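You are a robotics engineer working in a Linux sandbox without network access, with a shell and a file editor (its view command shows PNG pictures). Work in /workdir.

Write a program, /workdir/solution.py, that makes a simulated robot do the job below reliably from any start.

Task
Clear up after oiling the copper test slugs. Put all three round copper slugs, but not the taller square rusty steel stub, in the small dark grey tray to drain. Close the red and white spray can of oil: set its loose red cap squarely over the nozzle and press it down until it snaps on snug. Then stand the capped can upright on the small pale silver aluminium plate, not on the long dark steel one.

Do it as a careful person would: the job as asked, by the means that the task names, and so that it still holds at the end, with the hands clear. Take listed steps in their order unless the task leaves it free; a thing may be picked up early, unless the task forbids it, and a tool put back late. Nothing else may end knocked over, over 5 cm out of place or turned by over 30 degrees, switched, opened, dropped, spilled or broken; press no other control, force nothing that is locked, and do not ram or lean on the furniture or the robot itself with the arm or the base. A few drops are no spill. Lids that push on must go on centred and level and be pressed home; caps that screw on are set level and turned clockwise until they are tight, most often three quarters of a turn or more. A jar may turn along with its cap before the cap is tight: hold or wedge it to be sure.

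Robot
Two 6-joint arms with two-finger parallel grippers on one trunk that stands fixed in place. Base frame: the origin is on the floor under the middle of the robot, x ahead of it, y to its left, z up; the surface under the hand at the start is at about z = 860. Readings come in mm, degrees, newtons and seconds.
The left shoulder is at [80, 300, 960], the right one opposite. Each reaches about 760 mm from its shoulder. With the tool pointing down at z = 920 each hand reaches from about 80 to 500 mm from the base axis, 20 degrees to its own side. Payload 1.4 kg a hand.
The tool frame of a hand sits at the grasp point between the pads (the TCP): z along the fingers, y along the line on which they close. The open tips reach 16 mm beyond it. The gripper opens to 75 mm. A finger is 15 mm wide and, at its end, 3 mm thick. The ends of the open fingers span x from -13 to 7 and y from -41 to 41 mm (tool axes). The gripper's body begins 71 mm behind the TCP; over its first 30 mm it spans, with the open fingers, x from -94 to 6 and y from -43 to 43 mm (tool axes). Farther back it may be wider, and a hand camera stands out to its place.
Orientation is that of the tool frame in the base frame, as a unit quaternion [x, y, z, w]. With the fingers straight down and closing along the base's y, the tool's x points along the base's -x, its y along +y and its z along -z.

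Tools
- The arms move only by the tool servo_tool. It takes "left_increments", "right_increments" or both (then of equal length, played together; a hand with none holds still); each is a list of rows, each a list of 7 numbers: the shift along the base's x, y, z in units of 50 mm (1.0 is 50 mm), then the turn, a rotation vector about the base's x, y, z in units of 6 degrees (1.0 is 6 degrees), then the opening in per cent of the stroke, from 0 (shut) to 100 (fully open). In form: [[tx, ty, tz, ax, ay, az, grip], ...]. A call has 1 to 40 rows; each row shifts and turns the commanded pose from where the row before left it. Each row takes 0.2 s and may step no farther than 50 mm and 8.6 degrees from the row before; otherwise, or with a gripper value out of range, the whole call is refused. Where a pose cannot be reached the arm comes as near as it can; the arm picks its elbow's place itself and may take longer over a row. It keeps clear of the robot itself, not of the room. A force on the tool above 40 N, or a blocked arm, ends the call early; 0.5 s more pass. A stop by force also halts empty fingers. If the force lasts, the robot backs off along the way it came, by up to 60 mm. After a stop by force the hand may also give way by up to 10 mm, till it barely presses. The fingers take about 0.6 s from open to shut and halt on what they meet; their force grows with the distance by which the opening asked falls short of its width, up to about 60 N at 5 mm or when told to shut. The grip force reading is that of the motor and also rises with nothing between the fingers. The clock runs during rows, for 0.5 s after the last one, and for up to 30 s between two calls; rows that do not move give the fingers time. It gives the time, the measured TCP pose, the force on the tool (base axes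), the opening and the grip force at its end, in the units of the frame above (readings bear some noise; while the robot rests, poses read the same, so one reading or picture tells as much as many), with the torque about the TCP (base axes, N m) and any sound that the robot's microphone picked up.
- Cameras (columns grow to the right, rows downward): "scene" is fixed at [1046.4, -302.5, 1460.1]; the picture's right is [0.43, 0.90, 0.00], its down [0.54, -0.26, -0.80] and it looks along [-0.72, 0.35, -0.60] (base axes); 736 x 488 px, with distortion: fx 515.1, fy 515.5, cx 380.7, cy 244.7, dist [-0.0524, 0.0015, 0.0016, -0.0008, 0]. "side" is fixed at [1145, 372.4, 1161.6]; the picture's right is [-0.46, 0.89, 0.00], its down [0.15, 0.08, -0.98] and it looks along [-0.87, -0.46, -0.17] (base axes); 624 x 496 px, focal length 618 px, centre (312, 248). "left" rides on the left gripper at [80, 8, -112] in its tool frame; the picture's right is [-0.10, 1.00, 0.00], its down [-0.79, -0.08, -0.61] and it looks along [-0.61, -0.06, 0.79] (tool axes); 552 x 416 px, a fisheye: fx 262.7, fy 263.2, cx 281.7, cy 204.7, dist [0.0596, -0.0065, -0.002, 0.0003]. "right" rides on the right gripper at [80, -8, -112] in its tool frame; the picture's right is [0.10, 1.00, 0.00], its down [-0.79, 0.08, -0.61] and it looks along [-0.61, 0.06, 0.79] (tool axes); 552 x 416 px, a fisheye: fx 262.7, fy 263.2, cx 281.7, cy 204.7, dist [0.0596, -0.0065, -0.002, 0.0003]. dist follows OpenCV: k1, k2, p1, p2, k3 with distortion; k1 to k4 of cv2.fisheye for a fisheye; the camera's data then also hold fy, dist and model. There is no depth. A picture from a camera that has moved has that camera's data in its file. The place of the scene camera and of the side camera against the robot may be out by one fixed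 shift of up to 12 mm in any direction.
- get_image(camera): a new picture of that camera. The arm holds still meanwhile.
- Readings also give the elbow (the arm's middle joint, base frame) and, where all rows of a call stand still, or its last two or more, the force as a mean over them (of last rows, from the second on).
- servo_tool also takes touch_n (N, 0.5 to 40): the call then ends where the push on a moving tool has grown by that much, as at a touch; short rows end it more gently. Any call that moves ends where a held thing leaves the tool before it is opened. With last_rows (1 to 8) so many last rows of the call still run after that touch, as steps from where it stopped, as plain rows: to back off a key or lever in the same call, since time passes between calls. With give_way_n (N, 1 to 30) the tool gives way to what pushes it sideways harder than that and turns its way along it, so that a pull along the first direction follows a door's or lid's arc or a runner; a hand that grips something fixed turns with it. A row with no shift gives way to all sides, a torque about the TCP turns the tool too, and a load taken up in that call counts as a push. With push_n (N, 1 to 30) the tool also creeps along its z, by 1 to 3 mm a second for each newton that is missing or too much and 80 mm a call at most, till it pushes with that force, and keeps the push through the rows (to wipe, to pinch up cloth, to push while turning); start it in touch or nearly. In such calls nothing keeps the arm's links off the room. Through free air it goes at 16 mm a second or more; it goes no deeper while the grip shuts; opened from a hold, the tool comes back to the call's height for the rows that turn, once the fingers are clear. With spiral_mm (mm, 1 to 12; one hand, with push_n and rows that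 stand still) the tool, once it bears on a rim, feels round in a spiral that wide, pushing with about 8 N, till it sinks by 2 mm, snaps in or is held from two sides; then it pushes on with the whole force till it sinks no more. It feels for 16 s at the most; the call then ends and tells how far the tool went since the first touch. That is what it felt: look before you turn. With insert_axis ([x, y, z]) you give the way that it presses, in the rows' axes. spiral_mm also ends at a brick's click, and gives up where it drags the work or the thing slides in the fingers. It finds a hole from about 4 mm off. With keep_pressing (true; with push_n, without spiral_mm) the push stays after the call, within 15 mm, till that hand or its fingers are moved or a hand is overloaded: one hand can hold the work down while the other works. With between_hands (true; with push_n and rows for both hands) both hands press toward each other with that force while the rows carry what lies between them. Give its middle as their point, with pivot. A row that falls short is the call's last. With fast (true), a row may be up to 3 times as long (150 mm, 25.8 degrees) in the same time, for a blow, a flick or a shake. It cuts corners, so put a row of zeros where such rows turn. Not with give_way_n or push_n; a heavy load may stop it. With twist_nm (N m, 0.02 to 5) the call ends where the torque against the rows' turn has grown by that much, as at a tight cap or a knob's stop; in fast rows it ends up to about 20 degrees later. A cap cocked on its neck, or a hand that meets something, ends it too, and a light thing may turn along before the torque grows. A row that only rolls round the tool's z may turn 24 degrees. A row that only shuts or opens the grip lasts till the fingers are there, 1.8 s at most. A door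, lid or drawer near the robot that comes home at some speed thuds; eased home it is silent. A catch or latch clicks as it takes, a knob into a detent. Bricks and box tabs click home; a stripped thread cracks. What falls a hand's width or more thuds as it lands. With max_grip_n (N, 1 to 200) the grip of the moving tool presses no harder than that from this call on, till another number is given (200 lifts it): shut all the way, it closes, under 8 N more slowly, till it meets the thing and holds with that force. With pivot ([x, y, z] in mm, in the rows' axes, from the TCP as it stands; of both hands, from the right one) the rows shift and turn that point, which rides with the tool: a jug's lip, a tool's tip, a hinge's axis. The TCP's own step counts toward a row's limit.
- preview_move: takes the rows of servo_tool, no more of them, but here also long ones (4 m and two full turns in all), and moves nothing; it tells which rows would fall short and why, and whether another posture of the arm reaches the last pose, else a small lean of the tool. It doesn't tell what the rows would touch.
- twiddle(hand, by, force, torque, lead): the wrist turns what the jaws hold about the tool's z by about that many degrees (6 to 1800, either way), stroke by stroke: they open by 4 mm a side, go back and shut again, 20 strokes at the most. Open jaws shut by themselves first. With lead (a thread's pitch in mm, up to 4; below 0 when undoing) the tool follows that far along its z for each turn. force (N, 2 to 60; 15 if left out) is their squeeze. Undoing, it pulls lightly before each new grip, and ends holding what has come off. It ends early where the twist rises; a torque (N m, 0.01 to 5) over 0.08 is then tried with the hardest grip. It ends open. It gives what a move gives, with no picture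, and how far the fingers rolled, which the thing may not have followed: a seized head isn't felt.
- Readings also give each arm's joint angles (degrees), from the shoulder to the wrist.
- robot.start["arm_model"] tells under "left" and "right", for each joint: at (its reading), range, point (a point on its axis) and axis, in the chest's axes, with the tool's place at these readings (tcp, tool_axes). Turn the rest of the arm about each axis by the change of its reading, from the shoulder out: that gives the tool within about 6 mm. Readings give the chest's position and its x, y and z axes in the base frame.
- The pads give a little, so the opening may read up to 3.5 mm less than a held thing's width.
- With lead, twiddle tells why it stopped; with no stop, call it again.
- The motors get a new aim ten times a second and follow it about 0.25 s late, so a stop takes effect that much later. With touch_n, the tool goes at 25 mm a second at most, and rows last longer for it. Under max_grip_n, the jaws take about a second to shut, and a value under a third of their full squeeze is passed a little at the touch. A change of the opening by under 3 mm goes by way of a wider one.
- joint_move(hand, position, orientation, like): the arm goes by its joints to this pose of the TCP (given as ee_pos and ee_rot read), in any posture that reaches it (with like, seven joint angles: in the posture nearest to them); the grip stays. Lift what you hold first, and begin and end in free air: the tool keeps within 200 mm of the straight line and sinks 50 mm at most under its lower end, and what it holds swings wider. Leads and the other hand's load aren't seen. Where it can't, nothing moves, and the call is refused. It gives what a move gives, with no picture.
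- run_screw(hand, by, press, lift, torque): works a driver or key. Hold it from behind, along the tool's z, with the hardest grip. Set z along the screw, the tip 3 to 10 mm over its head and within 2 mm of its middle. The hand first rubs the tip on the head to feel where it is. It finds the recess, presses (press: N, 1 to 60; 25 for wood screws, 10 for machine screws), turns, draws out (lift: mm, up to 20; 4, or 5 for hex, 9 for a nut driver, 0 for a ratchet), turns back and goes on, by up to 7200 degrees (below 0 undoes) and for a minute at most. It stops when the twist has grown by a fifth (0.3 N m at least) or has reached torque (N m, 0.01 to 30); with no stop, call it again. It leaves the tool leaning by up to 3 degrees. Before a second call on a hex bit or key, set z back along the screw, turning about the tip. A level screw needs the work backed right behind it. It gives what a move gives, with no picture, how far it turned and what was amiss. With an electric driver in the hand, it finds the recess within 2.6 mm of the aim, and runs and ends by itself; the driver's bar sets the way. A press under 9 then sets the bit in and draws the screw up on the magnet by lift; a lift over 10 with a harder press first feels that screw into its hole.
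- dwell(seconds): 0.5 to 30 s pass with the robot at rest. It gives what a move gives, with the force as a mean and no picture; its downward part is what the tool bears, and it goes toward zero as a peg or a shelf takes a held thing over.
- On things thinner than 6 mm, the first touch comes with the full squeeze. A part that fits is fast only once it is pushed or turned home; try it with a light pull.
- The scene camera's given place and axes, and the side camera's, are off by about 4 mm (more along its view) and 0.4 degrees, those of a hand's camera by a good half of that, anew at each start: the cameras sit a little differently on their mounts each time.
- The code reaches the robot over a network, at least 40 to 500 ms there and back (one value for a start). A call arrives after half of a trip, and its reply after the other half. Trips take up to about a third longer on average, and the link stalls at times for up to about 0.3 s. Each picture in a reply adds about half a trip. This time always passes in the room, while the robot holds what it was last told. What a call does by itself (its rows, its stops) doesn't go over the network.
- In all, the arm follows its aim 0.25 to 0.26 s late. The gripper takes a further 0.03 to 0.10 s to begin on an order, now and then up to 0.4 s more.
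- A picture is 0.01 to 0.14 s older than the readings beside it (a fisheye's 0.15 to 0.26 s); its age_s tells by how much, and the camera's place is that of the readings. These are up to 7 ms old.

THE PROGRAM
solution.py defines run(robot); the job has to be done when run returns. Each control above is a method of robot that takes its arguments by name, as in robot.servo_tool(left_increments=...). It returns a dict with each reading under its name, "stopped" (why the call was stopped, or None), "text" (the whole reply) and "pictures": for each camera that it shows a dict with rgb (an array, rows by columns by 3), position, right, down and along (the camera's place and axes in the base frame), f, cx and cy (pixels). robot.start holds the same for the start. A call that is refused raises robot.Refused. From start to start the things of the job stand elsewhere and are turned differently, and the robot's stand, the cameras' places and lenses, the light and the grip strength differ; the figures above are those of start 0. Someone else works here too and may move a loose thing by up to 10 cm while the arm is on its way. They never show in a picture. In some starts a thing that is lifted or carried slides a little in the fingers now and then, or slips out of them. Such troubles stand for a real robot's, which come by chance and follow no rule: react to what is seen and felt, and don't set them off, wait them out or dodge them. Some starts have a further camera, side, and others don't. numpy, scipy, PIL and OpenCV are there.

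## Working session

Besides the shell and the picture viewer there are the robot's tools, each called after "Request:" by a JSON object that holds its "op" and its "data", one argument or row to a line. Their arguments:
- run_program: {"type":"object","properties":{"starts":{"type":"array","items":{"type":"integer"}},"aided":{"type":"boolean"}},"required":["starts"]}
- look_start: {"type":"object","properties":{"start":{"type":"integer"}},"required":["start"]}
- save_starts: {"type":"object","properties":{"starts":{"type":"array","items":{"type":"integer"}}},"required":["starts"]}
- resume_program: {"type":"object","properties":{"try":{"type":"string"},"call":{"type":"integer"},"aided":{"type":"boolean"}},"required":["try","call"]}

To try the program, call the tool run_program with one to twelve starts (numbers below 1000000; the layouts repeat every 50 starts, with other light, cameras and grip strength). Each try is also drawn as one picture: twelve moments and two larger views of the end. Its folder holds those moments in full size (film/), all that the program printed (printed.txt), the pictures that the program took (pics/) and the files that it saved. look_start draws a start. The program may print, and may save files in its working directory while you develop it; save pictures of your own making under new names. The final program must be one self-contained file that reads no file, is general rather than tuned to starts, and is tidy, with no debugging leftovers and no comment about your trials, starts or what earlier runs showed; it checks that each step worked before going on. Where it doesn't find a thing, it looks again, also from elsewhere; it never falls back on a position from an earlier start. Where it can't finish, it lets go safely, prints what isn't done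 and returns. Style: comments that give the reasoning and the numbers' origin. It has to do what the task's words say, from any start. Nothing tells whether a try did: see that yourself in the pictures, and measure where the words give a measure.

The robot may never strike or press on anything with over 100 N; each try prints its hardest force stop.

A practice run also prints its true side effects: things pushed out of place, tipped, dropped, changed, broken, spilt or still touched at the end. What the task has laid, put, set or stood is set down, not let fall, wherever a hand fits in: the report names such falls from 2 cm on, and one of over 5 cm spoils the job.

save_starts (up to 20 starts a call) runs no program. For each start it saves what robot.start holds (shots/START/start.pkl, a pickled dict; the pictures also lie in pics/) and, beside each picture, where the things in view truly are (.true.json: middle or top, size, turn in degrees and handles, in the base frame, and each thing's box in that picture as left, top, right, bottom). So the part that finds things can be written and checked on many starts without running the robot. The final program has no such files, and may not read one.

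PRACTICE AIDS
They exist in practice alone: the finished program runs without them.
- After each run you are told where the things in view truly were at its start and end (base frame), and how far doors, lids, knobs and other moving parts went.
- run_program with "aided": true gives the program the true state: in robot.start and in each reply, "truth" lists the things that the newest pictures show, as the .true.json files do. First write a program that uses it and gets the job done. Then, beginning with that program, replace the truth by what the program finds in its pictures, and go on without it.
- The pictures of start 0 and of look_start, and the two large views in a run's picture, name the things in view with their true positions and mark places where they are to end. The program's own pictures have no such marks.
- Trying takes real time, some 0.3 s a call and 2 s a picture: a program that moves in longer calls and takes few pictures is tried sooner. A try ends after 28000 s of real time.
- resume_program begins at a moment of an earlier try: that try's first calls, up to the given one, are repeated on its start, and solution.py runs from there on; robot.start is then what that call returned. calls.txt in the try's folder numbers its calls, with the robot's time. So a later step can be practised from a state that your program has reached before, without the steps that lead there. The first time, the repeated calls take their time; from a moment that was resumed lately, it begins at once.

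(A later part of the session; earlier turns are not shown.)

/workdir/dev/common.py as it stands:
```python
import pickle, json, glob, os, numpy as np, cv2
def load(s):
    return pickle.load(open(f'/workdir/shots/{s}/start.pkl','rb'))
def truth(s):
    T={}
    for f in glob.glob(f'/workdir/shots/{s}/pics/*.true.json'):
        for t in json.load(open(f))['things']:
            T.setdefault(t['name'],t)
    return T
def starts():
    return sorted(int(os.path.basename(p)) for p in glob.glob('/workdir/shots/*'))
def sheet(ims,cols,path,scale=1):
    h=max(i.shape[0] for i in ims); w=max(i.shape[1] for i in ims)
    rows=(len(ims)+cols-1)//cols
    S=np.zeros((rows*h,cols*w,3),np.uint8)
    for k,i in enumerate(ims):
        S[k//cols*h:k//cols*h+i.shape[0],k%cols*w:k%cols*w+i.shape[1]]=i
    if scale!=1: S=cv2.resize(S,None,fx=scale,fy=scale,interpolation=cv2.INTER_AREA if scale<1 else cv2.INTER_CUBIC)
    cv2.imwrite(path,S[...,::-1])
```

Request:
{"op": "run_program", "data": {
  "starts": [1,3,5,6,7,8],
  "aided": true
}}

```text
start 1: the program ran to its end; ended at 698 s after 429 calls; force stops 0; side effects: lube can is still touched; picture: runs/011_start1/film.png
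truly, at the start (base frame, mm): tall copper slug middle [556.0, 109.0, 889.0], turned -106.0 degrees; offcut tray middle [656.0, -11.0, 877.0], turned 84.0 degrees; medium copper slug middle [551.0, -43.0, 877.0], turned 61.0 degrees; short copper slug middle [481.0, 28.0, 875.0], turned 91.0 degrees; lid middle [540.0, 192.0, 883.0], turned -90.0 degrees; penetrating oil can middle [517.0, -140.0, 941.0], turned 113.0 degrees; aluminium coupon middle [652.0, -291.0, 862.0], turned 146.0 degrees; tool chest key middle [449.0, -240.0, 765.0], turned to 0.0 degrees (shut 0.0, open 90.0); rusty steel stub middle [646.0, 190.0, 916.0], turned -80.0 degrees; top tool chest drawer middle [624.0, -240.0, 691.0], slid to 0.0 (shut 0.0, open 380.0); second tool chest drawer middle [624.0, -240.0, 616.0], slid to 0.0 (shut 0.0, open 380.0); third tool chest drawer middle [615.0, -240.0, 518.0], slid to 0.0 (shut 0.0, open 380.0)
truly, at the end (base frame, mm): tall copper slug middle [663.0, -69.0, 893.0], turned -94.0 degrees; offcut tray middle [656.0, -11.0, 877.0], turned 83.0 degrees; medium copper slug middle [641.0, -38.0, 881.0], turned 85.0 degrees; short copper slug middle [639.0, 27.0, 879.0], turned 93.0 degrees; lid middle [653.0, -290.0, 1048.0], turned -143.0 degrees; penetrating oil can middle [653.0, -290.0, 976.0], turned 96.0 degrees; aluminium coupon middle [652.0, -291.0, 862.0], turned 146.0 degrees; sanding drum middle [873.0, -147.0, 895.0], turned -8.0 degrees; steel plate middle [911.0, -314.0, 861.0], turned -27.0 degrees; top tool chest drawer middle [624.0, -240.0, 691.0], slid to 0.0 (shut 0.0, open 380.0); tool chest key middle [449.0, -240.0, 765.0], turned to 0.0 degrees (shut 0.0, open 90.0); second tool chest drawer middle [624.0, -240.0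, 616.0], slid to 0.0 (shut 0.0, open 380.0); rusty steel stub middle [646.0, 190.0, 916.0], turned -80.0 degrees; nut middle [850.0, -650.0, 864.0], turned -90.0 degrees
truly, parts that move: tool chest key turns from 0 (shut) to 90 (open) degrees: 0 at the start, 0 to 0 on the way, 0 at the end; top tool chest drawer slides from 0 (shut) to 380 (open) mm: 0 at the start, 0 to 0 on the way, 0 at the end; second tool chest drawer slides from 0 (shut) to 380 (open) mm: 0 at the start, 0 to 0 on the way, 0 at the end; third tool chest drawer slides from 0 (shut) to 380 (open) mm: 0 at the start, 0 to 0 on the way, 0 at the end; G-clamp pad slides from 0 (shut) to 70 (open) mm: 50 at the start, 50 to 50 on the way, 50 at the end
Setback: the second small slug has been moved.
Setback: the cap can't be put in its place with this hold.
Setback: the can is not to be seen where it was.
Setback: the can is not to be seen where it was.
Setback: the can is not to be seen where it was.
Setback: the can is not to be seen where it was.
Setback: the can is not to be seen where it was.
Setback: the can is not to be seen where it was.
Not done: the can not on the aluminium plate.

start 3: the program ran to its end; ended at 334 s after 226 calls; force stops 0; side effects: none; picture: runs/011_start3/film.png
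truly, at the start (base frame, mm): tall copper slug middle [598.0, 96.0, 889.0], turned 157.0 degrees; offcut tray middle [633.0, -49.0, 877.0], turned -119.0 degrees; medium copper slug middle [430.0, 2.0, 877.0], turned -104.0 degrees; short copper slug middle [481.0, 27.0, 875.0], turned -79.0 degrees; lid middle [490.0, 182.0, 883.0], turned -90.0 degrees; penetrating oil can middle [450.0, -131.0, 941.0], turned 16.0 degrees; aluminium coupon middle [604.0, -242.0, 862.0], turned -104.0 degrees; tool chest key middle [399.0, -240.0, 765.0], turned to 0.0 degrees (shut 0.0, open 90.0); rusty steel stub middle [596.0, 179.0, 916.0], turned -80.0 degrees; top tool chest drawer middle [574.0, -240.0, 691.0], slid to 0.0 (shut 0.0, open 380.0); second tool chest drawer middle [574.0, -240.0, 616.0], slid to 0.0 (shut 0.0, open 380.0); right-hand leather work glove middle [781.0, 148.0, 872.0]; third tool chest drawer middle [565.0, -240.0, 518.0], slid to 0.0 (shut 0.0, open 380.0); sanding drum middle [823.0, -157.0, 895.0], turned -8.0 degrees
truly, at the end (base frame, mm): tall copper slug middle [656.0, -50.0, 893.0], turned 113.0 degrees; offcut tray middle [633.0, -49.0, 877.0], turned -119.0 degrees; medium copper slug middle [630.0, -12.0, 881.0], turned -90.0 degrees; short copper slug middle [617.0, -70.0, 879.0], turned -65.0 degrees; lid middle [601.0, -241.0, 1017.0], turned -140.0 degrees; penetrating oil can middle [601.0, -241.0, 945.0], turned -3.0 degrees; aluminium coupon middle [604.0, -242.0, 862.0], turned -104.0 degrees; rusty steel stub middle [596.0, 179.0, 916.0], turned -80.0 degrees; tool chest key middle [399.0, -240.0, 765.0], turned to 0.0 degrees (shut 0.0, open 90.0)
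truly, parts that move: tool chest key turns from 0 (shut) to 90 (open) degrees: 0 at the start, 0 to 0 on the way, 0 at the end; top tool chest drawer slides from 0 (shut) to 380 (open) mm: 0 at the start, 0 to 0 on the way, 0 at the end; second tool chest drawer slides from 0 (shut) to 380 (open) mm: 0 at the start, 0 to 0 on the way, 0 at the end; third tool chest drawer slides from 0 (shut) to 380 (open) mm: 0 at the start, 0 to 0 on the way, 0 at the end; G-clamp pad slides from 0 (shut) to 70 (open) mm: 50 at the start, 50 to 50 on the way, 50 at the end; G-clamp screw turns from 0 (shut) to 12600 (open) degrees: 9000 at the start, 9000 to 9000 on the way, 9000 at the end
Setback: the second small slug has been moved.
Setback: the cap can't be put in its place with this hold.
All done.

start 5: the program ran to its end; ended at 1007 s after 349 calls; force stops 0; side effects: lube can tipped; lube can on the floor; picture: runs/011_start5/film.png
truly, at the start (base frame, mm): tall copper slug middle [495.0, 110.0, 889.0], turned -89.0 degrees; offcut tray middle [607.0, -21.0, 877.0], turned -109.0 degrees; medium copper slug middle [488.0, -24.0, 877.0], turned 38.0 degrees; short copper slug middle [427.0, -53.0, 875.0], turned -112.0 degrees; lid middle [490.0, 174.0, 883.0], turned -90.0 degrees; penetrating oil can middle [463.0, -132.0, 941.0], turned 179.0 degrees; aluminium coupon middle [581.0, -296.0, 862.0], turned -28.0 degrees; tool chest key middle [399.0, -240.0, 765.0], turned to 0.0 degrees (shut 0.0, open 90.0); rusty steel stub middle [596.0, 171.0, 916.0], turned -80.0 degrees; top tool chest drawer middle [574.0, -240.0, 691.0], slid to 0.0 (shut 0.0, open 380.0); second tool chest drawer middle [574.0, -240.0, 616.0], slid to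 0.0 (shut 0.0, open 380.0); third tool chest drawer middle [565.0, -240.0, 518.0], slid to 0.0 (shut 0.0, open 380.0); right-hand leather work glove middle [781.0, 148.0, 872.0]; sanding drum middle [823.0, -165.0, 895.0], turned -8.0 degrees
truly, at the end (base frame, mm): tall copper slug middle [570.0, -57.0, 893.0], turned -108.0 degrees; offcut tray middle [607.0, -22.0, 877.0], turned -110.0 degrees; medium copper slug middle [613.0, -50.0, 881.0], turned 4.0 degrees; short copper slug middle [597.0, 10.0, 879.0], turned -78.0 degrees; lid middle [465.0, -260.0, 883.0], turned -132.0 degrees; penetrating oil can middle [405.0, 285.0, 33.0], turned -88.0 degrees; aluminium coupon middle [581.0, -296.0, 862.0], turned -28.0 degrees; tool chest key middle [399.0, -240.0, 765.0], turned to 0.0 degrees (shut 0.0, open 90.0); rusty steel stub middle [596.0, 171.0, 916.0], turned -80.0 degrees
truly, parts that move: tool chest key turns from 0 (shut) to 90 (open) degrees: 0 at the start, 0 to 0 on the way, 0 at the end; top tool chest drawer slides from 0 (shut) to 380 (open) mm: 0 at the start, 0 to 0 on the way, 0 at the end; second tool chest drawer slides from 0 (shut) to 380 (open) mm: 0 at the start, 0 to 0 on the way, 0 at the end; third tool chest drawer slides from 0 (shut) to 380 (open) mm: 0 at the start, 0 to 0 on the way, 0 at the end; G-clamp pad slides from 0 (shut) to 70 (open) mm: 50 at the start, 50 to 50 on the way, 50 at the end
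Setback: the first small slug has been moved.
Setback: the can is not to be seen where it was.
Setback: not found: can.
Setback: not found: can.
Setback: not found: can.
Setback: not found: can.
Setback: not found: can.
Setback: not found: can.
Not done: the cap not on the can; the can not on the aluminium plate.

start 6: the program ran to its end; ended at 298 s after 195 calls; force stops 0; side effects: none; picture: runs/011_start6/film.png
truly, at the start (base frame, mm): tall copper slug middle [458.0, -11.0, 889.0], turned 177.0 degrees; offcut tray middle [550.0, -28.0, 877.0], turned -90.0 degrees; medium copper slug middle [483.0, 89.0, 877.0], turned 20.0 degrees; short copper slug middle [422.0, 60.0, 875.0], turned 111.0 degrees; lid middle [440.0, 202.0, 883.0], turned -90.0 degrees; penetrating oil can middle [391.0, -102.0, 941.0], turned -179.0 degrees; aluminium coupon middle [537.0, -257.0, 862.0], turned -96.0 degrees; tool chest key middle [349.0, -290.0, 765.0], turned to 0.0 degrees (shut 0.0, open 90.0); rusty steel stub middle [546.0, 200.0, 916.0], turned -80.0 degrees; top tool chest drawer middle [524.0, -290.0, 691.0], slid to 0.0 (shut 0.0, open 380.0); second tool chest drawer middle [524.0, -290.0, 616.0], slid to 0.0 (shut 0.0, open 380.0); right-hand leather work glove middle [731.0, 98.0, 872.0]; third tool chest drawer middle [515.0, -290.0, 518.0], slid to 0.0 (shut 0.0, open 380.0); sanding drum middle [773.0, -137.0, 895.0], turned -8.0 degrees; steel plate middle [811.0, -304.0, 861.0], turned -27.0 degrees; sanding block middle [839.0, 360.0, 885.0], turned -25.0 degrees
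truly, at the end (base frame, mm): tall copper slug middle [522.0, 18.0, 893.0], turned 135.0 degrees; offcut tray middle [550.0, -28.0, 877.0], turned -90.0 degrees; medium copper slug middle [537.0, -63.0, 881.0], turned 17.0 degrees; short copper slug middle [559.0, -8.0, 879.0], turned 112.0 degrees; lid middle [535.0, -259.0, 1017.0], turned -153.0 degrees; penetrating oil can middle [535.0, -259.0, 945.0], turned 155.0 degrees; aluminium coupon middle [537.0, -257.0, 862.0], turned -96.0 degrees; rusty steel stub middle [546.0, 200.0, 916.0], turned -80.0 degrees; tool chest key middle [349.0, -290.0, 765.0], turned to 0.0 degrees (shut 0.0, open 90.0)
truly, parts that move: tool chest key turns from 0 (shut) to 90 (open) degrees: 0 at the start, 0 to 0 on the way, 0 at the end; top tool chest drawer slides from 0 (shut) to 380 (open) mm: 0 at the start, 0 to 0 on the way, 0 at the end; second tool chest drawer slides from 0 (shut) to 380 (open) mm: 0 at the start, 0 to 0 on the way, 0 at the end; third tool chest drawer slides from 0 (shut) to 380 (open) mm: 0 at the start, 0 to 0 on the way, 0 at the end; G-clamp pad slides from 0 (shut) to 70 (open) mm: 50 at the start, 50 to 50 on the way, 50 at the end
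All done.

start 7: the program ran to its end; ended at 276 s after 178 calls; force stops 0; side effects: none; picture: runs/011_start7/film.png
truly, at the start (base frame, mm): tall copper slug middle [629.0, 234.0, 889.0], turned 5.0 degrees; offcut tray middle [574.0, 120.0, 877.0], turned -80.0 degrees; medium copper slug middle [441.0, 50.0, 877.0], turned -22.0 degrees; short copper slug middle [447.0, 263.0, 875.0], turned -175.0 degrees; lid middle [490.0, 339.0, 883.0], turned -90.0 degrees; penetrating oil can middle [499.0, -68.0, 941.0], turned -152.0 degrees; aluminium coupon middle [620.0, -21.0, 862.0], turned 0.0 degrees; tool chest key middle [399.0, -190.0, 765.0], turned to 0.0 degrees (shut 0.0, open 90.0); rusty steel stub middle [596.0, 337.0, 916.0], turned -80.0 degrees; top tool chest drawer middle [574.0, -190.0, 691.0], slid to 0.0 (shut 0.0, open 380.0); second tool chest drawer middle [574.0, -190.0, 616.0], slid to 0.0 (shut 0.0, open 380.0); right-hand leather work glove middle [781.0, 198.0, 872.0]; third tool chest drawer middle [565.0, -190.0, 518.0], slid to 0.0 (shut 0.0, open 380.0)
truly, at the end (base frame, mm): tall copper slug middle [591.0, 108.0, 893.0], turned -30.0 degrees; offcut tray middle [574.0, 120.0, 877.0], turned -80.0 degrees; medium copper slug middle [564.0, 92.0, 881.0], turned -12.0 degrees; short copper slug middle [581.0, 148.0, 879.0], turned -177.0 degrees; lid middle [616.0, -20.0, 1017.0], turned -128.0 degrees; penetrating oil can middle [616.0, -20.0, 945.0], turned -142.0 degrees; aluminium coupon middle [620.0, -21.0, 862.0], turned 0.0 degrees; rusty steel stub middle [596.0, 337.0, 916.0], turned -80.0 degrees; tool chest key middle [399.0, -190.0, 765.0], turned to 0.0 degrees (shut 0.0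, open 90.0)
truly, parts that move: tool chest key turns from 0 (shut) to 90 (open) degrees: 0 at the start, 0 to 0 on the way, 0 at the end; top tool chest drawer slides from 0 (shut) to 380 (open) mm: 0 at the start, 0 to 0 on the way, 0 at the end; second tool chest drawer slides from 0 (shut) to 380 (open) mm: 0 at the start, 0 to 0 on the way, 0 at the end; third tool chest drawer slides from 0 (shut) to 380 (open) mm: 0 at the start, 0 to 0 on the way, 0 at the end; G-clamp pad slides from 0 (shut) to 70 (open) mm: 50 at the start, 50 to 50 on the way, 50 at the end; G-clamp screw turns from 0 (shut) to 12600 (open) degrees: 9000 at the start, 9000 to 9000 on the way, 9000 at the end
All done.

start 8: the program ran to its end; ended at 310 s after 209 calls; force stops 0; side effects: none; picture: runs/011_start8/film.png
truly, at the start (base frame, mm): tall copper slug middle [440.0, 124.0, 889.0], turned 2.0 degrees; offcut tray middle [597.0, 61.0, 877.0], turned 83.0 degrees; medium copper slug middle [483.0, 76.0, 877.0], turned -98.0 degrees; short copper slug middle [452.0, -23.0, 875.0], turned -71.0 degrees; lid middle [490.0, 215.0, 883.0], turned -90.0 degrees; penetrating oil can middle [449.0, -219.0, 941.0], turned 23.0 degrees; aluminium coupon middle [601.0, -192.0, 862.0], turned -133.0 degrees; tool chest key middle [399.0, -290.0, 765.0], turned to 0.0 degrees (shut 0.0, open 90.0); rusty steel stub middle [596.0, 213.0, 916.0], turned -80.0 degrees; top tool chest drawer middle [574.0, -290.0, 691.0], slid to 0.0 (shut 0.0, open 380.0); second tool chest drawer middle [574.0, -290.0, 616.0], slid to 0.0 (shut 0.0, open 380.0); right-hand leather work glove middle [781.0, 98.0, 872.0]; third tool chest drawer middle [565.0, -290.0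, 518.0], slid to 0.0 (shut 0.0, open 380.0)
truly, at the end (base frame, mm): tall copper slug middle [559.0, 51.0, 893.0], turned 1.0 degrees; offcut tray middle [597.0, 61.0, 877.0], turned 83.0 degrees; medium copper slug middle [580.0, 99.0, 881.0], turned -83.0 degrees; short copper slug middle [605.0, 36.0, 879.0], turned -74.0 degrees; lid middle [601.0, -191.0, 1017.0], turned -133.0 degrees; penetrating oil can middle [601.0, -191.0, 945.0], turned 23.0 degrees; aluminium coupon middle [601.0, -192.0, 862.0], turned -133.0 degrees; rusty steel stub middle [596.0, 213.0, 916.0], turned -80.0 degrees; tool chest key middle [399.0, -290.0, 765.0], turned to 0.0 degrees (shut 0.0, open 90.0)
truly, parts that move: tool chest key turns from 0 (shut) to 90 (open) degrees: 0 at the start, 0 to 0 on the way, 0 at the end; top tool chest drawer slides from 0 (shut) to 380 (open) mm: 0 at the start, 0 to 0 on the way, 0 at the end; second tool chest drawer slides from 0 (shut) to 380 (open) mm: 0 at the start, 0 to 0 on the way, 0 at the end; third tool chest drawer slides from 0 (shut) to 380 (open) mm: 0 at the start, 0 to 0 on the way, 0 at the end; G-clamp pad slides from 0 (shut) to 70 (open) mm: 50 at the start, 50 to 50 on the way, 50 at the end
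All done.
```

```bash
cd /workdir/runs; cut -c1-260 011_start1/log.txt | tail -130
```

```text
      at [ 512.5 -141.6 1082.5] lag [-2.6  2.5  8.3  0.1  0.2  0.4] err [ -7.1 -13.7  -5.3  -0.    2.6   1.2] held [7.7 0.1 9.4] tilt 0.2
  L43 c202 t353 can:0.60 cap*:0.70 tal:0.57 fir:0.78 sec:0.80 tra:0.39 stu:0.58 pla:0.75[2,-3,0] 1.5s
      at [ 514.4 -148.2 1070.5] lag [-0.2  0.6 -0.1 -0.3  0.6 -0.2] err [ -7.2 -13.6  -5.7   0.1   2.7   1.2] held [7.7 0.1 9.5] tilt 0.7
  L44 c205 t356 can:0.63 cap*:0.76 tal:0.57 fir:0.78 sec:0.80 tra:0.38 stu:0.62 pla:0.75[2,-3,0] 1.5s
      at [ 514.2 -148.8 1034.3] lag [-0.2  0.6 -4.6 -0.3  0.6 -0.1] err [ -7.2 -14.2  -6.    0.3   2.7   1.2] held [7.6 0.1 9.6] tilt 0.4
  !! c210 snap None push -10.0 opening 63.8
set_opening right 75 -> 75.1 force 0 0.0s
  L45 c215 t372 can:0.65 tal:0.57 fir:0.78 sec:0.80 tra:0.38 stu:0.56 pla:0.73[2,-4,0] 1.5s
      at [ 500.4 -154.8 1087.5] lag [-0.6 -0.4  9.   0.2 -0.4  0.1] err [ -6.1 -14.9  -4.9   0.2   2.7   1.2] 
next_move can right score 29 lean 70 head 18 relay None 0.0s
set_opening right 75 -> 75.1 force 0 0.0s
  L46 c219 t378 can:0.71 tal:0.56 fir:0.79 sec:0.70 tra:0.40 stu:0.62 pla:0.70[2,-4,0] 1.4s
      at [ 447.3 -169.7  981.9] lag [ 0.4  0.8  4.4  0.3 -0.2 -0.4] err [ -2.6 -13.  -12.3  -0.8   2.5   1.8] 
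  L47 c222 t382 can:0.71 tal:0.56 fir:0.78 sec:0.69 tra:0.40 stu:0.62 pla:0.70[2,-3,0] 1.5s
      at [ 445.3 -170.   979.2] lag [-0.7  0.1 -0.7 -0.2  0.6 -0.2] err [ -3.3 -12.4 -12.3  -0.8   2.5   1.7] 
  L48 c227 t388 can:0.35 tal:0.56 fir:0.78 sec:0.69 tra:0.37 stu:0.57 pla:0.73[3,-3,0] 1.6s
      at [ 511.3 -148.9  963.3] lag [-0.3  0.  -1.4  0.   0.4 -0.2] err [ -4.1 -12.9 -12.7  -0.8   2.4   1.5] 
set_opening right 0 -> 64.9 force 59 0.0s
  L49 c232 t395 can*:0.31 tal:0.56 fir:0.78 sec:0.73 tra:0.37 stu:0.60 pla:0.72[2,-3,0] 2.1s
      at [ 512.9 -147.8  985.4] lag [ 1.5 -0.4 -2.3 -0.4  1.2 -0. ] err [ -4.5 -11.5 -14.5  -0.8   2.7   1.6] held [15.1  0.3  5.6] tilt 1.2
  L50 c235 t400 can?*:0.17[3,2,-3] tal:0.54 fir:0.78 sec:0.79 tra:0.41 stu:0.64 pla:0.56[2,-4,0] 2.0s
      at [ 657.3 -296.   996. ] lag [-3.1  3.3  8.4  0.   0.   0.3] err [  0.6  -6.4 -16.2  -0.3   2.7   1.6] held [15.1  0.3  5.6] tilt 0.3
PRINT Setback: the can is not to be seen where it was.
  L51 c239 t406 can*:0.31 tal:0.66 fir:0.75 sec:0.75 tra:0.41 stu:0.63 pla:0.74[2,-3,0] 2.2s
      at [ 535.1 -251.4  991.7] lag [-0.3 -2.6 -0.9 -0.2  1.5 -0.3] err [ -3.7 -14.6 -12.6   0.1   2.7   1.5] held [14.5  0.4  6.1] tilt 1.6
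set_opening right 75 -> 75.0 force 0 0.0s
  L52 c249 t422 can:0.63 tal:0.68 fir:0.82 sec:0.73 tra:0.38 stu:0.59 pla:0.72[2,-3,0] 1.6s
      at [ 475.2 -247.5  989. ] lag [ 3.9  0.8  9.7  0.1 -0.2  0.1] err [ -3.2 -13.5 -12.3  -0.1   2.3   1.5] 
  L53 c254 t426 can:0.73 tal:0.67 fir:0.70 sec:0.76 tra:0.42 stu:0.60 pla:0.71[2,-3,0] 3.1s
  L54 c254 t426 can:0.73 tal:0.67 fir:0.70 sec:0.76 tra:0.42 stu:0.60 pla:0.71[2,-3,0] 3.0s
next_move can right score 29 lean 70 head 7 relay None 0.0s
set_opening right 75 -> 75.0 force 0 0.0s
  L55 c258 t438 can:0.67 tal:0.69 fir:0.82 sec:0.74 tra:0.38 stu:0.56 pla:0.71[3,-3,0] 1.6s
      at [ 480.5 -258.4  985.3] lag [ 0.5 -1.2  5.6 -0.2 -0.3  0.2] err [ -3.6 -13.4 -11.9  -0.    2.3   1.5] 
  L56 c262 t443 can:0.68 tal:0.66 fir:0.82 sec:0.70 tra:0.41 stu:0.59 pla:0.70[3,-3,0] 1.6s
      at [ 470.6 -248.3  979. ] lag [-0.5  0.4 -1.1 -0.3  0.9  0.3] err [ -3.2 -13.6 -12.1  -0.2   2.5   1.4] 
  L57 c267 t449 can:0.30 tal:0.66 fir:0.79 sec:0.67 tra:0.38 stu:0.61 pla:0.73[3,-3,0] 1.6s
      at [ 540.2 -238.   965.3] lag [ 0.6  0.4  0.1 -0.1  0.3  0.1] err [ -3.6 -12.4 -12.   -0.2   2.3   1.6] 
set_opening right 0 -> 64.6 force 59 0.0s
  L58 c272 t456 can*:0.31 tal:0.70 fir:0.80 sec:0.75 tra:0.40 stu:0.61 pla:0.74[3,-3,0] 2.1s
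      at [ 542.1 -238.6  987.1] lag [ 2.3  0.2 -2.3 -0.2  1.1  0.1] err [ -3.6 -12.8 -12.7  -0.1   2.6   1.7] held [16.9  0.5  5.5] tilt 1.0
  L59 c275 t461 can?*:0.26[2,0,-4] tal:0.55 fir:0.78 sec:0.79 tra:0.41 stu:0.64 pla:0.60[2,-3,0] 1.9s
      at [ 653.6 -297.7  996.8] lag [-2.6  2.2 10.2 -0.  -0.2  0.5] err [ -1.3 -10.1 -17.    0.    2.5   1.6] held [16.9  0.5  5.5] tilt 0.4
PRINT Setback: the can is not to be seen where it was.
  L60 c279 t467 can*:0.34[0,-3,1] tal:0.70 fir:0.78 sec:0.75 tra:0.41 stu:0.61 pla:0.74[2,-3,0] 2.1s
      at [ 537.9 -245.9  996.6] lag [ 0.4 -0.9  1.4 -0.3  1.3 -0.1] err [ -3.7 -14.7 -12.5   0.    2.8   1.5] held [17.   0.5  5.4] tilt 1.4
set_opening right 75 -> 75.2 force 0 0.0s
  L61 c289 t482 can:0.63 tal:0.68 fir:0.83 sec:0.72 tra:0.38 stu:0.59 pla:0.71[3,-3,0] 1.5s
      at [ 476.9 -247.   990.6] lag [ 3.8  0.9  9.5 -0.  -0.2  0.2] err [ -2.9 -13.5 -12.4  -0.1   2.3   1.5] 
  L62 c294 t486 can:0.71 tal:0.67 fir:0.70 sec:0.76 tra:0.42 stu:0.60 pla:0.72[3,-3,0] 3.0s
  L63 c294 t486 can:0.72 tal:0.67 fir:0.70 sec:0.76 tra:0.42 stu:0.60 pla:0.72[3,-3,0] 2.9s
next_move can right score 29 lean 70 head 7 relay None 0.0s
set_opening right 75 -> 75.2 force 0 0.0s
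  L64 c298 t498 can:0.67 tal:0.68 fir:0.82 sec:0.74 tra:0.39 stu:0.56 pla:0.71[3,-3,0] 1.5s
      at [ 478.5 -257.8  985.4] lag [-0.1  0.1  5.6 -0.1 -0.2  0.4] err [ -4.2 -13.9 -11.9  -0.    2.3   1.5] 
  L65 c301 t502 can:0.69 tal:0.67 fir:0.78 sec:0.72 tra:0.40 stu:0.60 pla:0.70[3,-3,0] 1.5s
      at [ 471.1 -248.7  979.7] lag [ 0.3 -0.3 -0.1 -0.2  0.6  0.2] err [ -3.4 -13.6 -12.4  -0.2   2.5   1.5] 
  L66 c305 t507 can:0.31 tal:0.66 fir:0.78 sec:0.70 tra:0.37 stu:0.60 pla:0.74[3,-3,0] 1.8s
      at [ 538.9 -237.9  965.4] lag [-0.3  0.5 -0.5 -0.2  0.6 -0. ] err [ -3.6 -12.2 -11.5  -0.2   2.2   1.7] 
set_opening right 0 -> 64.8 force 59 0.0s
  L67 c310 t514 can*:0.32 tal:0.68 fir:0.80 sec:0.75 tra:0.41 stu:0.61 pla:0.74[3,-3,0] 2.2s
      at [ 540.3 -239.2  987. ] lag [ 1.1  0.1 -2.4 -0.3  1.2 -0.1] err [ -3.8 -13.1 -13.   -0.    2.6   1.8] held [16.7  0.4  5.9] tilt 0.9
  L68 c313 t519 can?*:0.27[2,0,-4] tal:0.56 fir:0.78 sec:0.79 tra:0.42 stu:0.65 pla:0.60[3,-3,0] 2.0s
      at [ 653.  -297.5  996.6] lag [-3.   2.  10.5 -0.1 -0.   0.5] err [ -1.4  -9.9 -17.7   0.    2.5   1.7] held [16.7  0.4  5.9] tilt 0.3
PRINT Setback: the can is not to be seen where it was.
  L69 c317 t525 can*:0.33[0,-2,2] tal:0.70 fir:0.81 sec:0.73 tra:0.41 stu:0.61 pla:0.74[3,-3,0] 2.2s
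      at [ 536.2 -246.4  997.3] lag [-1.1 -0.9  1.8 -0.3  1.2 -0.2] err [ -3.6 -15.1 -12.7   0.    2.8   1.7] held [16.5  0.4  6.1] tilt 1.4
set_opening right 75 -> 74.8 force 0 0.0s
  L70 c327 t540 can:0.64 tal:0.68 fir:0.82 sec:0.74 tra:0.38 stu:0.59 pla:0.71[3,-3,0] 1.6s
      at [ 475.8 -247.1  991.2] lag [ 3.8  1.1  9.8 -0.1 -0.3  0.3] err [ -3.2 -14.  -12.1  -0.2   2.4   1.6] 
  L71 c332 t545 can:0.72 tal:0.67 fir:0.69 sec:0.76 tra:0.43 stu:0.60 pla:0.73[3,-3,0] 3.2s
  L72 c332 t545 can:0.73 tal:0.68 fir:0.70 sec:0.76 tra:0.43 stu:0.60 pla:0.73[3,-3,0] 3.2s
next_move can right score 29 lean 70 head 7 relay None 0.0s
set_opening right 75 -> 74.8 force 0 0.0s
  L73 c336 t557 can:0.67 tal:0.68 fir:0.82 sec:0.74 tra:0.40 stu:0.56 pla:0.72[3,-3,0] 1.6s
      at [ 478.6 -259.2  986. ] lag [ 0.4 -2.1  6.7 -0.1 -0.6  0.3] err [ -3.9 -13.6 -12.    0.    2.3   1.4] 
  L74 c339 t560 can:0.68 tal:0.65 fir:0.82 sec:0.70 tra:0.40 stu:0.60 pla:0.71[3,-3,0] 1.5s
      at [ 470.1 -249.6  978.6] lag [ 0.  -0.7 -1.7 -0.3  0.7  0.2] err [ -3.5 -13.8 -12.   -0.2   2.4   1.5] 
  L75 c344 t567 can:0.33 tal:0.67 fir:0.78 sec:0.67 tra:0.37 stu:0.59 pla:0.74[3,-3,0] 1.7s
      at [ 538.3 -238.8  965.3] lag [-0.3 -0.3 -0.  -0.4  0.2  0.1] err [ -3.9 -12.5 -11.8  -0.1   2.3   1.6] 
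set_opening right 0 -> 64.8 force 59 0.0s
  L76 c349 t574 can*:0.32 tal:0.69 fir:0.80 sec:0.75 tra:0.40 stu:0.61 pla:0.74[3,-3,0] 2.2s
      at [ 541.  -239.   987.2] lag [ 2.1  0.3 -1.9 -0.3  1.1 -0. ] err [ -3.8 -13.3 -13.    0.    2.6   1.7] held [16.1  0.5  6.2] tilt 1.0
  L77 c352 t579 can?*:0.26[2,0,-4] tal:0.56 fir:0.78 sec:0.79 tra:0.41 stu:0.65 pla:0.60[3,-3,0] 2.0s
      at [ 651.9 -297.5  995.5] lag [-3.2  1.8  9.4 -0.  -0.4  0.2] err [ -1.7  -9.9 -17.2   0.1   2.5   1.8] held [16.1  0.5  6.2] tilt 0.5
PRINT Setback: the can is not to be seen where it was.
  L78 c356 t585 can*:0.17[0,-2,-10]>>12 tal:0.70 fir:0.78 sec:0.75 tra:0.41 stu:0.61 pla:0.74[3,-3,0] 2.3s
      at [ 535.3 -246.6  994.2] lag [-0.6 -1.7 -0.3 -0.3  1.5 -0.1] err [ -4.9 -14.4 -12.7   0.    2.6   1.5] held [26.9  0.4  9.9] tilt 0.7
set_opening right 75 -> 74.8 force 0 0.0s
  L79 c366 t600 can:0.60 tal:0.69 fir:0.83 sec:0.76 tra:0.40 stu:0.59 pla:0.71[3,-3,0] 1.7s
      at [ 475.5 -248.  1000.7] lag [ 2.5  0.6  8.4 -0.1 -0.2  0.3] err [ -3.2 -13.8 -12.2  -0.2   2.2   1.6] 
  L80 c371 t605 can:0.72 tal:0.67 fir:0.69 sec:0.75 tra:0.43 stu:0.60 pla:0.73[3,-3,0] 3.1s
  L81 c371 t605 can:0.72 tal:0.67 fir:0.69 sec:0.75 tra:0.43 stu:0.60 pla:0.73[3,-3,0] 3.1s
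next_move can right score 29 lean 70 head 7 relay None 0.0s
set_opening right 75 -> 74.8 force 0 0.0s
  L82 c375 t617 can:0.66 tal:0.65 fir:0.82 sec:0.71 tra:0.39 stu:0.59 pla:0.71[3,-3,0] 1.5s
      at [ 469.6 -257.8  985. ] lag [-0.7  0.7  5.5 -0.1 -0.6  0.6] err [ -3.2 -13.6 -11.9  -0.    2.3   1.6] 
  L83 c378 t620 can:0.67 tal:0.64 fir:0.82 sec:0.69 tra:0.40 stu:0.61 pla:0.70[3,-3,0] 1.6s
      at [ 460.7 -250.4  977.7] lag [-0.6  0.1 -2.2 -0.3  1.   0.1] err [ -3.2 -13.6 -12.2  -0.1   2.4   1.7] 
  L84 c382 t626 can:0.34 tal:0.66 fir:0.77 sec:0.69 tra:0.38 stu:0.55 pla:0.74[3,-3,0] 1.7s
      at [ 528.9 -239.6  963.7] lag [-0.6  0.7 -1.7 -0.2  0.6  0.1] err [ -4.1 -12.3 -11.8  -0.1   2.3   1.7] 
set_opening right 0 -> 64.8 force 59 0.0s
  L85 c387 t633 can*:0.31[0,-3,1] tal:0.69 fir:0.77 sec:0.74 tra:0.39 stu:0.59 pla:0.75[3,-3,0] 2.2s
      at [ 531.9 -240.6  986.9] lag [ 1.9 -0.3 -2.4 -0.2  1.2 -0.1] err [ -3.8 -12.2 -12.9  -0.1   2.5   1.9] held [15.1  0.4  6.1] tilt 0.6
  L86 c390 t638 can?*:0.20[4,1,-1] tal:0.60 fir:0.78 sec:0.78 tra:0.41 stu:0.65 pla:0.53[3,-3,0] 2.1s
      at [ 654.4 -296.5  997.4] lag [-2.6  1.5  9.  -0.2  0.1  0.3] err [ -0.   -7.8 -13.8   0.6   2.4   1.8] held [15.1  0.4  6.1] tilt 0.2
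PRINT Setback: the can is not to be seen where it was.
  L87 c394 t644 can*:0.33[0,-3,0]>>7 tal:0.70 fir:0.78 sec:0.75 tra:0.41 stu:0.62 pla:0.75[3,-3,0] 2.3s
      at [ 534.3 -247.8  990.4] lag [-0.7 -0.9  0.4 -0.2  1.5 -0. ] err [ -4.1 -14.3 -12.8   0.1   2.8   1.6] held [16.2  0.4  7. ] tilt 1.6
set_opening right 75 -> 74.8 force 0 0.0s
  L88 c405 t660 can:0.64 tal:0.67 fir:0.82 sec:0.70 tra:0.39 stu:0.60 pla:0.72[3,-3,0] 1.6s
      at [ 476.4 -247.4  991.1] lag [ 5.   1.5  9.8 -0.  -0.2  0.3] err [ -3.2 -13.8 -12.4  -0.2   2.3   1.6] 
  L89 c410 t665 can:0.72 tal:0.68 fir:0.71 sec:0.75 tra:0.43 stu:0.61 pla:0.73[3,-3,0] 3.1s
  L90 c410 t665 can:0.72 tal:0.68 fir:0.71 sec:0.76 tra:0.43 stu:0.60 pla:0.73[3,-3,0] 3.0s
next_move can right score 29 lean 70 head 7 relay None 0.0s
set_opening right 75 -> 74.8 force 0 0.0s
  L91 c414 t677 can:0.67 tal:0.68 fir:0.82 sec:0.72 tra:0.40 stu:0.57 pla:0.70[3,-3,0] 1.5s
      at [ 476.7 -257.9  984. ] lag [-1.8  0.2  4.3 -0.  -0.4  0.3] err [ -3.2 -13.8 -11.6   0.    2.2   1.6] 
  L92 c417 t680 can:0.68 tal:0.63 fir:0.81 sec:0.69 tra:0.39 stu:0.60 pla:0.68[3,-3,0] 1.6s
      at [ 468.4 -249.6  977.1] lag [-0.9 -0.6 -2.6 -0.4  1.   0.3] err [ -3.2 -13.5 -12.1  -0.2   2.4   1.7] 
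  L93 c421 t686 can:0.34 tal:0.66 fir:0.78 sec:0.70 tra:0.39 stu:0.59 pla:0.73[3,-3,0] 1.6s
      at [ 538.2 -239.   964.1] lag [ 0.   0.3 -1.1 -0.4  0.5  0. ] err [ -3.7 -12.2 -12.   -0.1   2.2   1.8] 
set_opening right 0 -> 64.6 force 59 0.0s
  L94 c426 t693 can*:0.31[1,-2,1] tal:0.68 fir:0.77 sec:0.75 tra:0.41 stu:0.61 pla:0.75[3,-3,0] 2.2s
      at [ 540.4 -239.4  986.6] lag [ 1.9  0.2 -2.4 -0.4  1.3 -0.1] err [ -3.6 -12.5 -13.1  -0.1   2.5   2. ] held [15.7  0.5  5.5] tilt 0.7
  L95 c429 t698 can?*:0.26[3,0,-4] tal:0.56 fir:0.78 sec:0.79 tra:0.42 stu:0.65 pla:0.59[3,-3,0] 2.0s
      at [ 653.4 -297.9  996.1] lag [-3.2  1.1 10.6  0.1 -0.5  0.4] err [ -0.7  -9.2 -17.3  -0.    2.4   1.9] held [15.7  0.5  5.5] tilt 0.6
PRINT Setback: the can is not to be seen where it was.
PRINT Not done: the can not on the aluminium plate.
END t698 {'tall copper slug': ([663.0, -69.0, 893.0], 0), 'offcut tray': ([656.0, -11.0, 877.0], 0), 'medium copper slug': ([641.0, -38.0, 881.0], 0), 'short copper slug': ([639.0, 27.0, 879.0], 0), 'lid': ([653.0, -290.0, 1048.0], 0), 'penetrating oil can': (
```

```bash
cd /workdir/dev; cat v.py; python v.py 011_start1 48 50; grep -n -E "PRINT|next_move|!!|>>" ../runs/011_start1/log.txt | head -24 | cut -c1-200; echo; grep -n -E "PRINT|next_move|!!|>>" ../runs/011_start5/log.txt | head -24 | cut -c1-200
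```

```text
import sys,glob,cv2,numpy as np
from common import sheet
# v.py RUN L1 L2 ... [h|s]  : h = hand part only, s = scene part only
a=sys.argv[1:]; mode=a.pop() if a[-1] in 'hs' else ''
d=glob.glob('/workdir/runs/%s*'%a[0])[0]; ims=[]
for k in a[1:]:
    im=cv2.imread(d+'/L%03d.jpg'%int(k))[...,::-1]
    im=im[:416,-552:] if mode=='h' else im[:,:736] if mode=='s' else im
    im=np.ascontiguousarray(im); cv2.putText(im,k,(5,25),0,.8,(255,255,0),2); ims.append(im)
sheet(ims,{'h':3,'s':2,'':1}[mode],'/workdir/view/a.png')
1:  L1 c8 t10 can:0.66 cap:0.85 tal:0.70>>9 fir:0.81 sec:0.78 tra:0.49 stu:0.62 pla:0.71[1,-3,0] 48.0s
3:next_move second small slug right score 15 lean 50 head 38 relay None 1.3s
5:  L3 c12 t47 can:0.62 cap:0.81 tal:0.68 fir:0.81 sec:0.68>>61 tra:0.43 stu:0.50 pla:0.74[2,-4,0] 2.1s
7:PRINT Setback: the second small slug has been moved.
8:next_move second small slug left score 12 lean 50 head -28 relay None 1.4s
24:next_move first small slug right score 25 lean 50 head -18 relay None 0.6s
35:  L14 c64 t132 can:0.59 cap:0.00 tal:0.56 fir*:0.79>>6 sec:0.74 tra:0.48 stu:0.57 pla:0.73[2,-4,0] 2.3s
40:next_move tall slug right score 25 lean 52 head 39 relay None 0.1s
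51:  L20 c95 t180 can:0.57 cap:0.85 tal*:0.70[3,3,-1]>>9 fir:0.76 sec:0.71 tra:0.37 stu:0.52 pla:0.70[2,-4,0] 1.6s
56:next_move cap left score 11 lean 30 head -14 relay [[505.  -5. 860.]] 7.1s
72:next_move cap right score 20 lean 30 head 34 relay None 0.6s
83:  L32 c156 t282 can:0.61 cap*:0.75[-2,-2,1]>>15 tal:0.57 fir:0.79 sec:0.77 tra:0.45 stu:0.56 pla:0.75[2,-3,0] 1.4s
85:PRINT Setback: the cap can't be put in its place with this hold.
86:  L33 c160 t290 can:0.56 cap*:0.75[-3,0,3]>>12 tal:0.70 fir:0.76 sec:0.77 tra:0.35 stu:0.60 pla:0.73[2,-3,0] 1.5s
93:next_move cap right score 20 lean 38 head 32 relay None 0.7s
106:  L42 c198 t348 can:0.58 cap*:0.75>>14 tal:0.58 fir:0.78 sec:0.80 tra:0.41 stu:0.55 pla:0.73[2,-3,0] 1.5s
112:  !! c210 snap None push -10.0 opening 63.8
116:next_move can right score 29 lean 70 head 18 relay None 0.0s
129:PRINT Setback: the can is not to be seen where it was.
137:next_move can right score 29 lean 70 head 7 relay None 0.0s
150:PRINT Setback: the can is not to be seen where it was.
158:next_move can right score 29 lean 70 head 7 relay None 0.0s
171:PRINT Setback: the can is not to be seen where it was.
179:next_move can right score 29 lean 70 head 7 relay None 0.0s

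1:  L1 c8 t10 can:0.68 cap:0.79>>7 tal:0.63>>7 fir:0.80>>7 sec:0.65>>7 tra:0.60 stu:0.61 pla:0.66 48.3s
3:next_move first small slug left score 31 lean 45 head -46 relay None 2.2s
5:  L3 c12 t46 can:0.62 cap:0.65 tal:0.74 fir:0.80>>53 sec:0.46 tra:0.57 stu:0.70[1,3,0] pla:0.60[0,-3,0] 0.5s
7:PRINT Setback: the first small slug has been moved.
8:next_move first small slug right score 31 lean 45 head 28 relay None 2.5s
26:next_move second small slug left score 27 lean 45 head -45 relay None 1.0s
37:  L15 c69 t126 can:0.00 cap:0.63 tal:0.74 fir:0.76[3,0,-1] sec*:0.68[3,0,0]>>7 tra:0.51 stu:0.58[1,2,0] pla:0.63[-1,-4,0] 0.4s
42:next_move tall slug right score 29 lean 38 head 88 relay None 0.2s
46:  !! c85 thud None push 0.0 opening 48.2
58:  L23 c116 t186 can?:0.01[56,-418,908] cap:0.77[-2,2,0] tal*:0.69>>16 fir:0.76 sec:0.71 tra:0.44 stu:0.69[0,3,0] pla:0.62[-1,-4,0] 1.6s
63:next_move cap right score 18 lean 45 head 48 relay None 0.8s
78:  L31 c164 t250 can?:0.03[55,-419,908] cap*:0.65[3,-1,4]>>22 tal:0.71 fir:0.70 sec:0.73 tra:0.41 stu:0.61[-1,4,0] pla:0.63[-3,-4,0] 2.0s
80:PRINT Setback: the can is not to be seen where it was.
81:  L32 c168 t258 can?:0.01[55,-419,908] cap*:0.68[-2,-8,-2]>>15 tal:0.71 fir:0.71 sec:0.73 tra:0.35 stu:0.59[-1,3,0] pla:0.57[-2,-4,0] 1.7s
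96:PRINT Setback: not found: can.
107:PRINT Setback: not found: can.
118:PRINT Setback: not found: can.
129:PRINT Setback: not found: can.
140:PRINT Setback: not found: can.
151:PRINT Setback: not found: can.
152:PRINT Not done: the cap not on the can; the can not on the aluminium plate.
```

View /workdir/view/a.png

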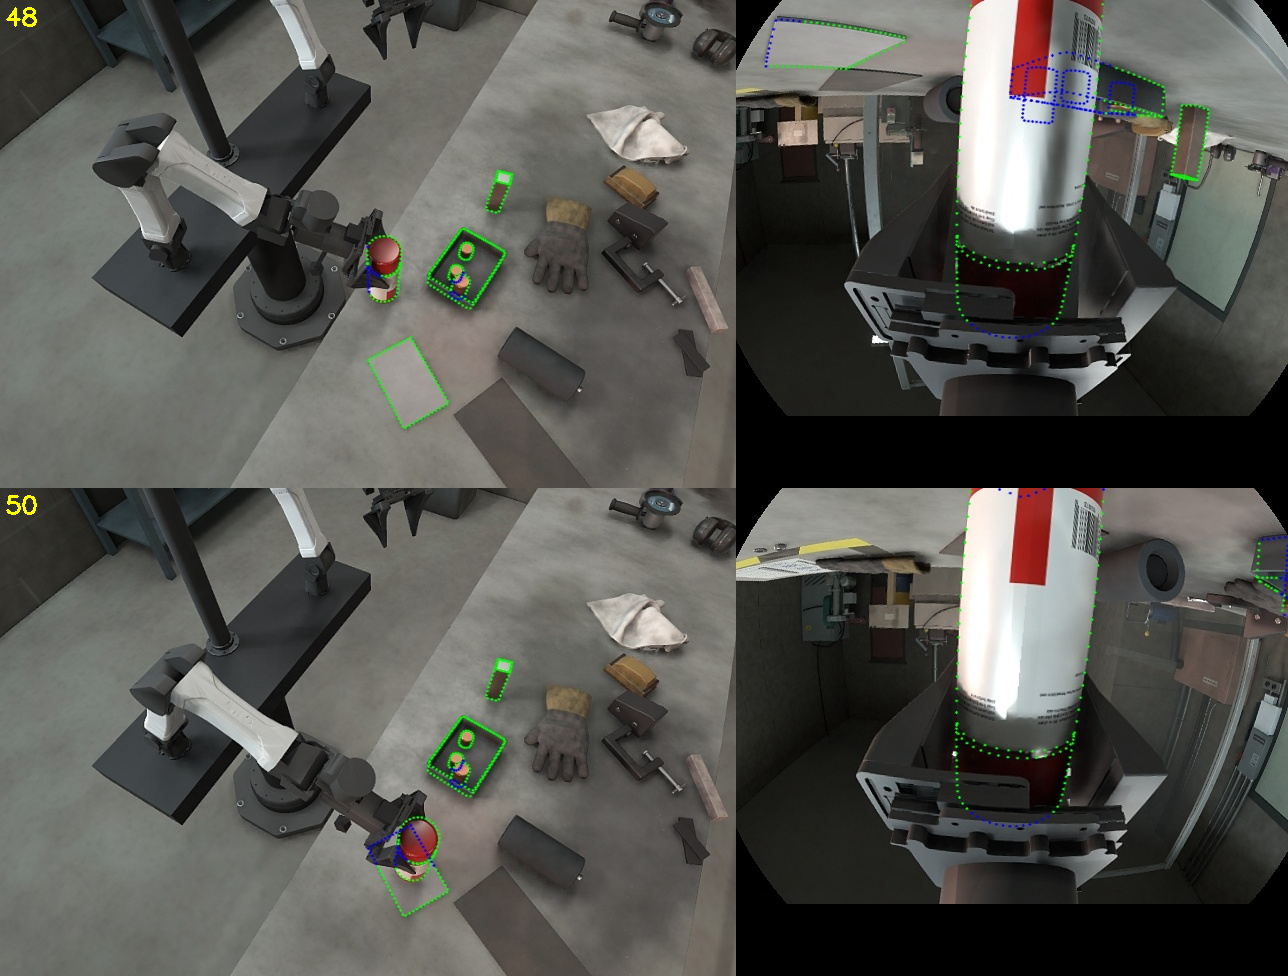

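```bash
cd /workdir/dev; sed -n 37,50p ../runs/011_start5/log.txt | cut -c1-200; sed -n 76,90p ../runs/011_start5/calls.txt | cut -c1-200; python v.py 011_start5 16 17 18 19 s; ls ../runs/011_start5/film
```

```text
  L15 c69 t126 can:0.00 cap:0.63 tal:0.74 fir:0.76[3,0,-1] sec*:0.68[3,0,0]>>7 tra:0.51 stu:0.58[1,2,0] pla:0.63[-1,-4,0] 0.4s
      at [585.9  -4.6 965.3] lag [-2.5 -3.2 15.3 -0.6 -0.7 -0.5] err [-4.3 -9.9 -3.9  1.9  0.1 -1. ] held [11.  -0.6 11.3] tilt 3.6
set_opening left 38 -> 37.8 force 0 0.0s
  L16 c79 t139 can:0.16 cap:0.62 tal:0.74 fir:0.73[3,-1,-1] sec:0.70 tra:0.48 stu:0.57[1,2,0] pla:0.61[0,-4,0] 0.4s
      at [587.4   6.4 931.3] lag [ 0.4  3.1 -4.1  0.5  1.2 -0.3] err [-2.2 -7.  -4.2  2.1 -0.1 -0.4] 
next_move tall slug right score 29 lean 38 head 88 relay None 0.2s
set_opening right 48 -> 48.2 force 0 0.0s
  L17 c84 t150 can?:0.01[120,-145,153] cap:0.68 tal:0.57 fir:0.74 sec:0.68 tra:0.49 stu:0.62[1,3,0] pla:0.63[0,-4,0] 0.4s
      at [478.5  67.  919.8] lag [ 2.7  2.8  0.9 -0.2 -1.8  0.2] err [ -3.6 -11.8 -12.1  -4.6  -1.    2.5] 
  !! c85 thud None push 0.0 opening 48.2
  L18 c90 t156 can?:0.01[56,-419,908] cap:0.71 tal:0.58 fir:0.74 sec:0.68 tra:0.51 stu:0.59[0,3,0] pla:0.62[-1,-4,0] 1.9s
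      at [483.   72.6 930.6] lag [ -8.  -10.5 -17.2  -0.5   1.5   0.3] err [ -5.4 -15.8 -15.1  -4.5  -1.2   2.3] 
  L19 c96 t162 can?:0.00[56,-419,908] cap:0.71 tal:0.58 fir:0.74 sec:0.68 tra:0.50 stu:0.59[0,3,0] pla:0.62[-1,-4,0] 1.7s
      at [482.7  72.2 930.6] lag [ -9.2 -14.6 -20.3  -0.4   1.4  -0. ] err [ -5.6 -16.2 -15.2  -4.5  -1.3   2.2] 
76 137.2 s servo_tool
77 139.0 s servo_tool
78 139.1 s get_image
79 139.3 s get_image
80 144.1 s servo_tool
81 145.9 s servo_tool
82 150.5 s servo_tool
83 150.7 s get_image
84 150.9 s get_image
85 152.6 s servo_tool
86 153.4 s servo_tool
87 154.4 s servo_tool
88 155.5 s servo_tool
89 155.6 s get_image
90 155.8 s get_image
00_0s.png
01_72s.png
02_151s.png
03_232s.png
04_344s.png
05_419s.png
06_515s.png
07_666s.png
08_766s.png
09_839s.png
10_934s.png
11_1007s.png
```

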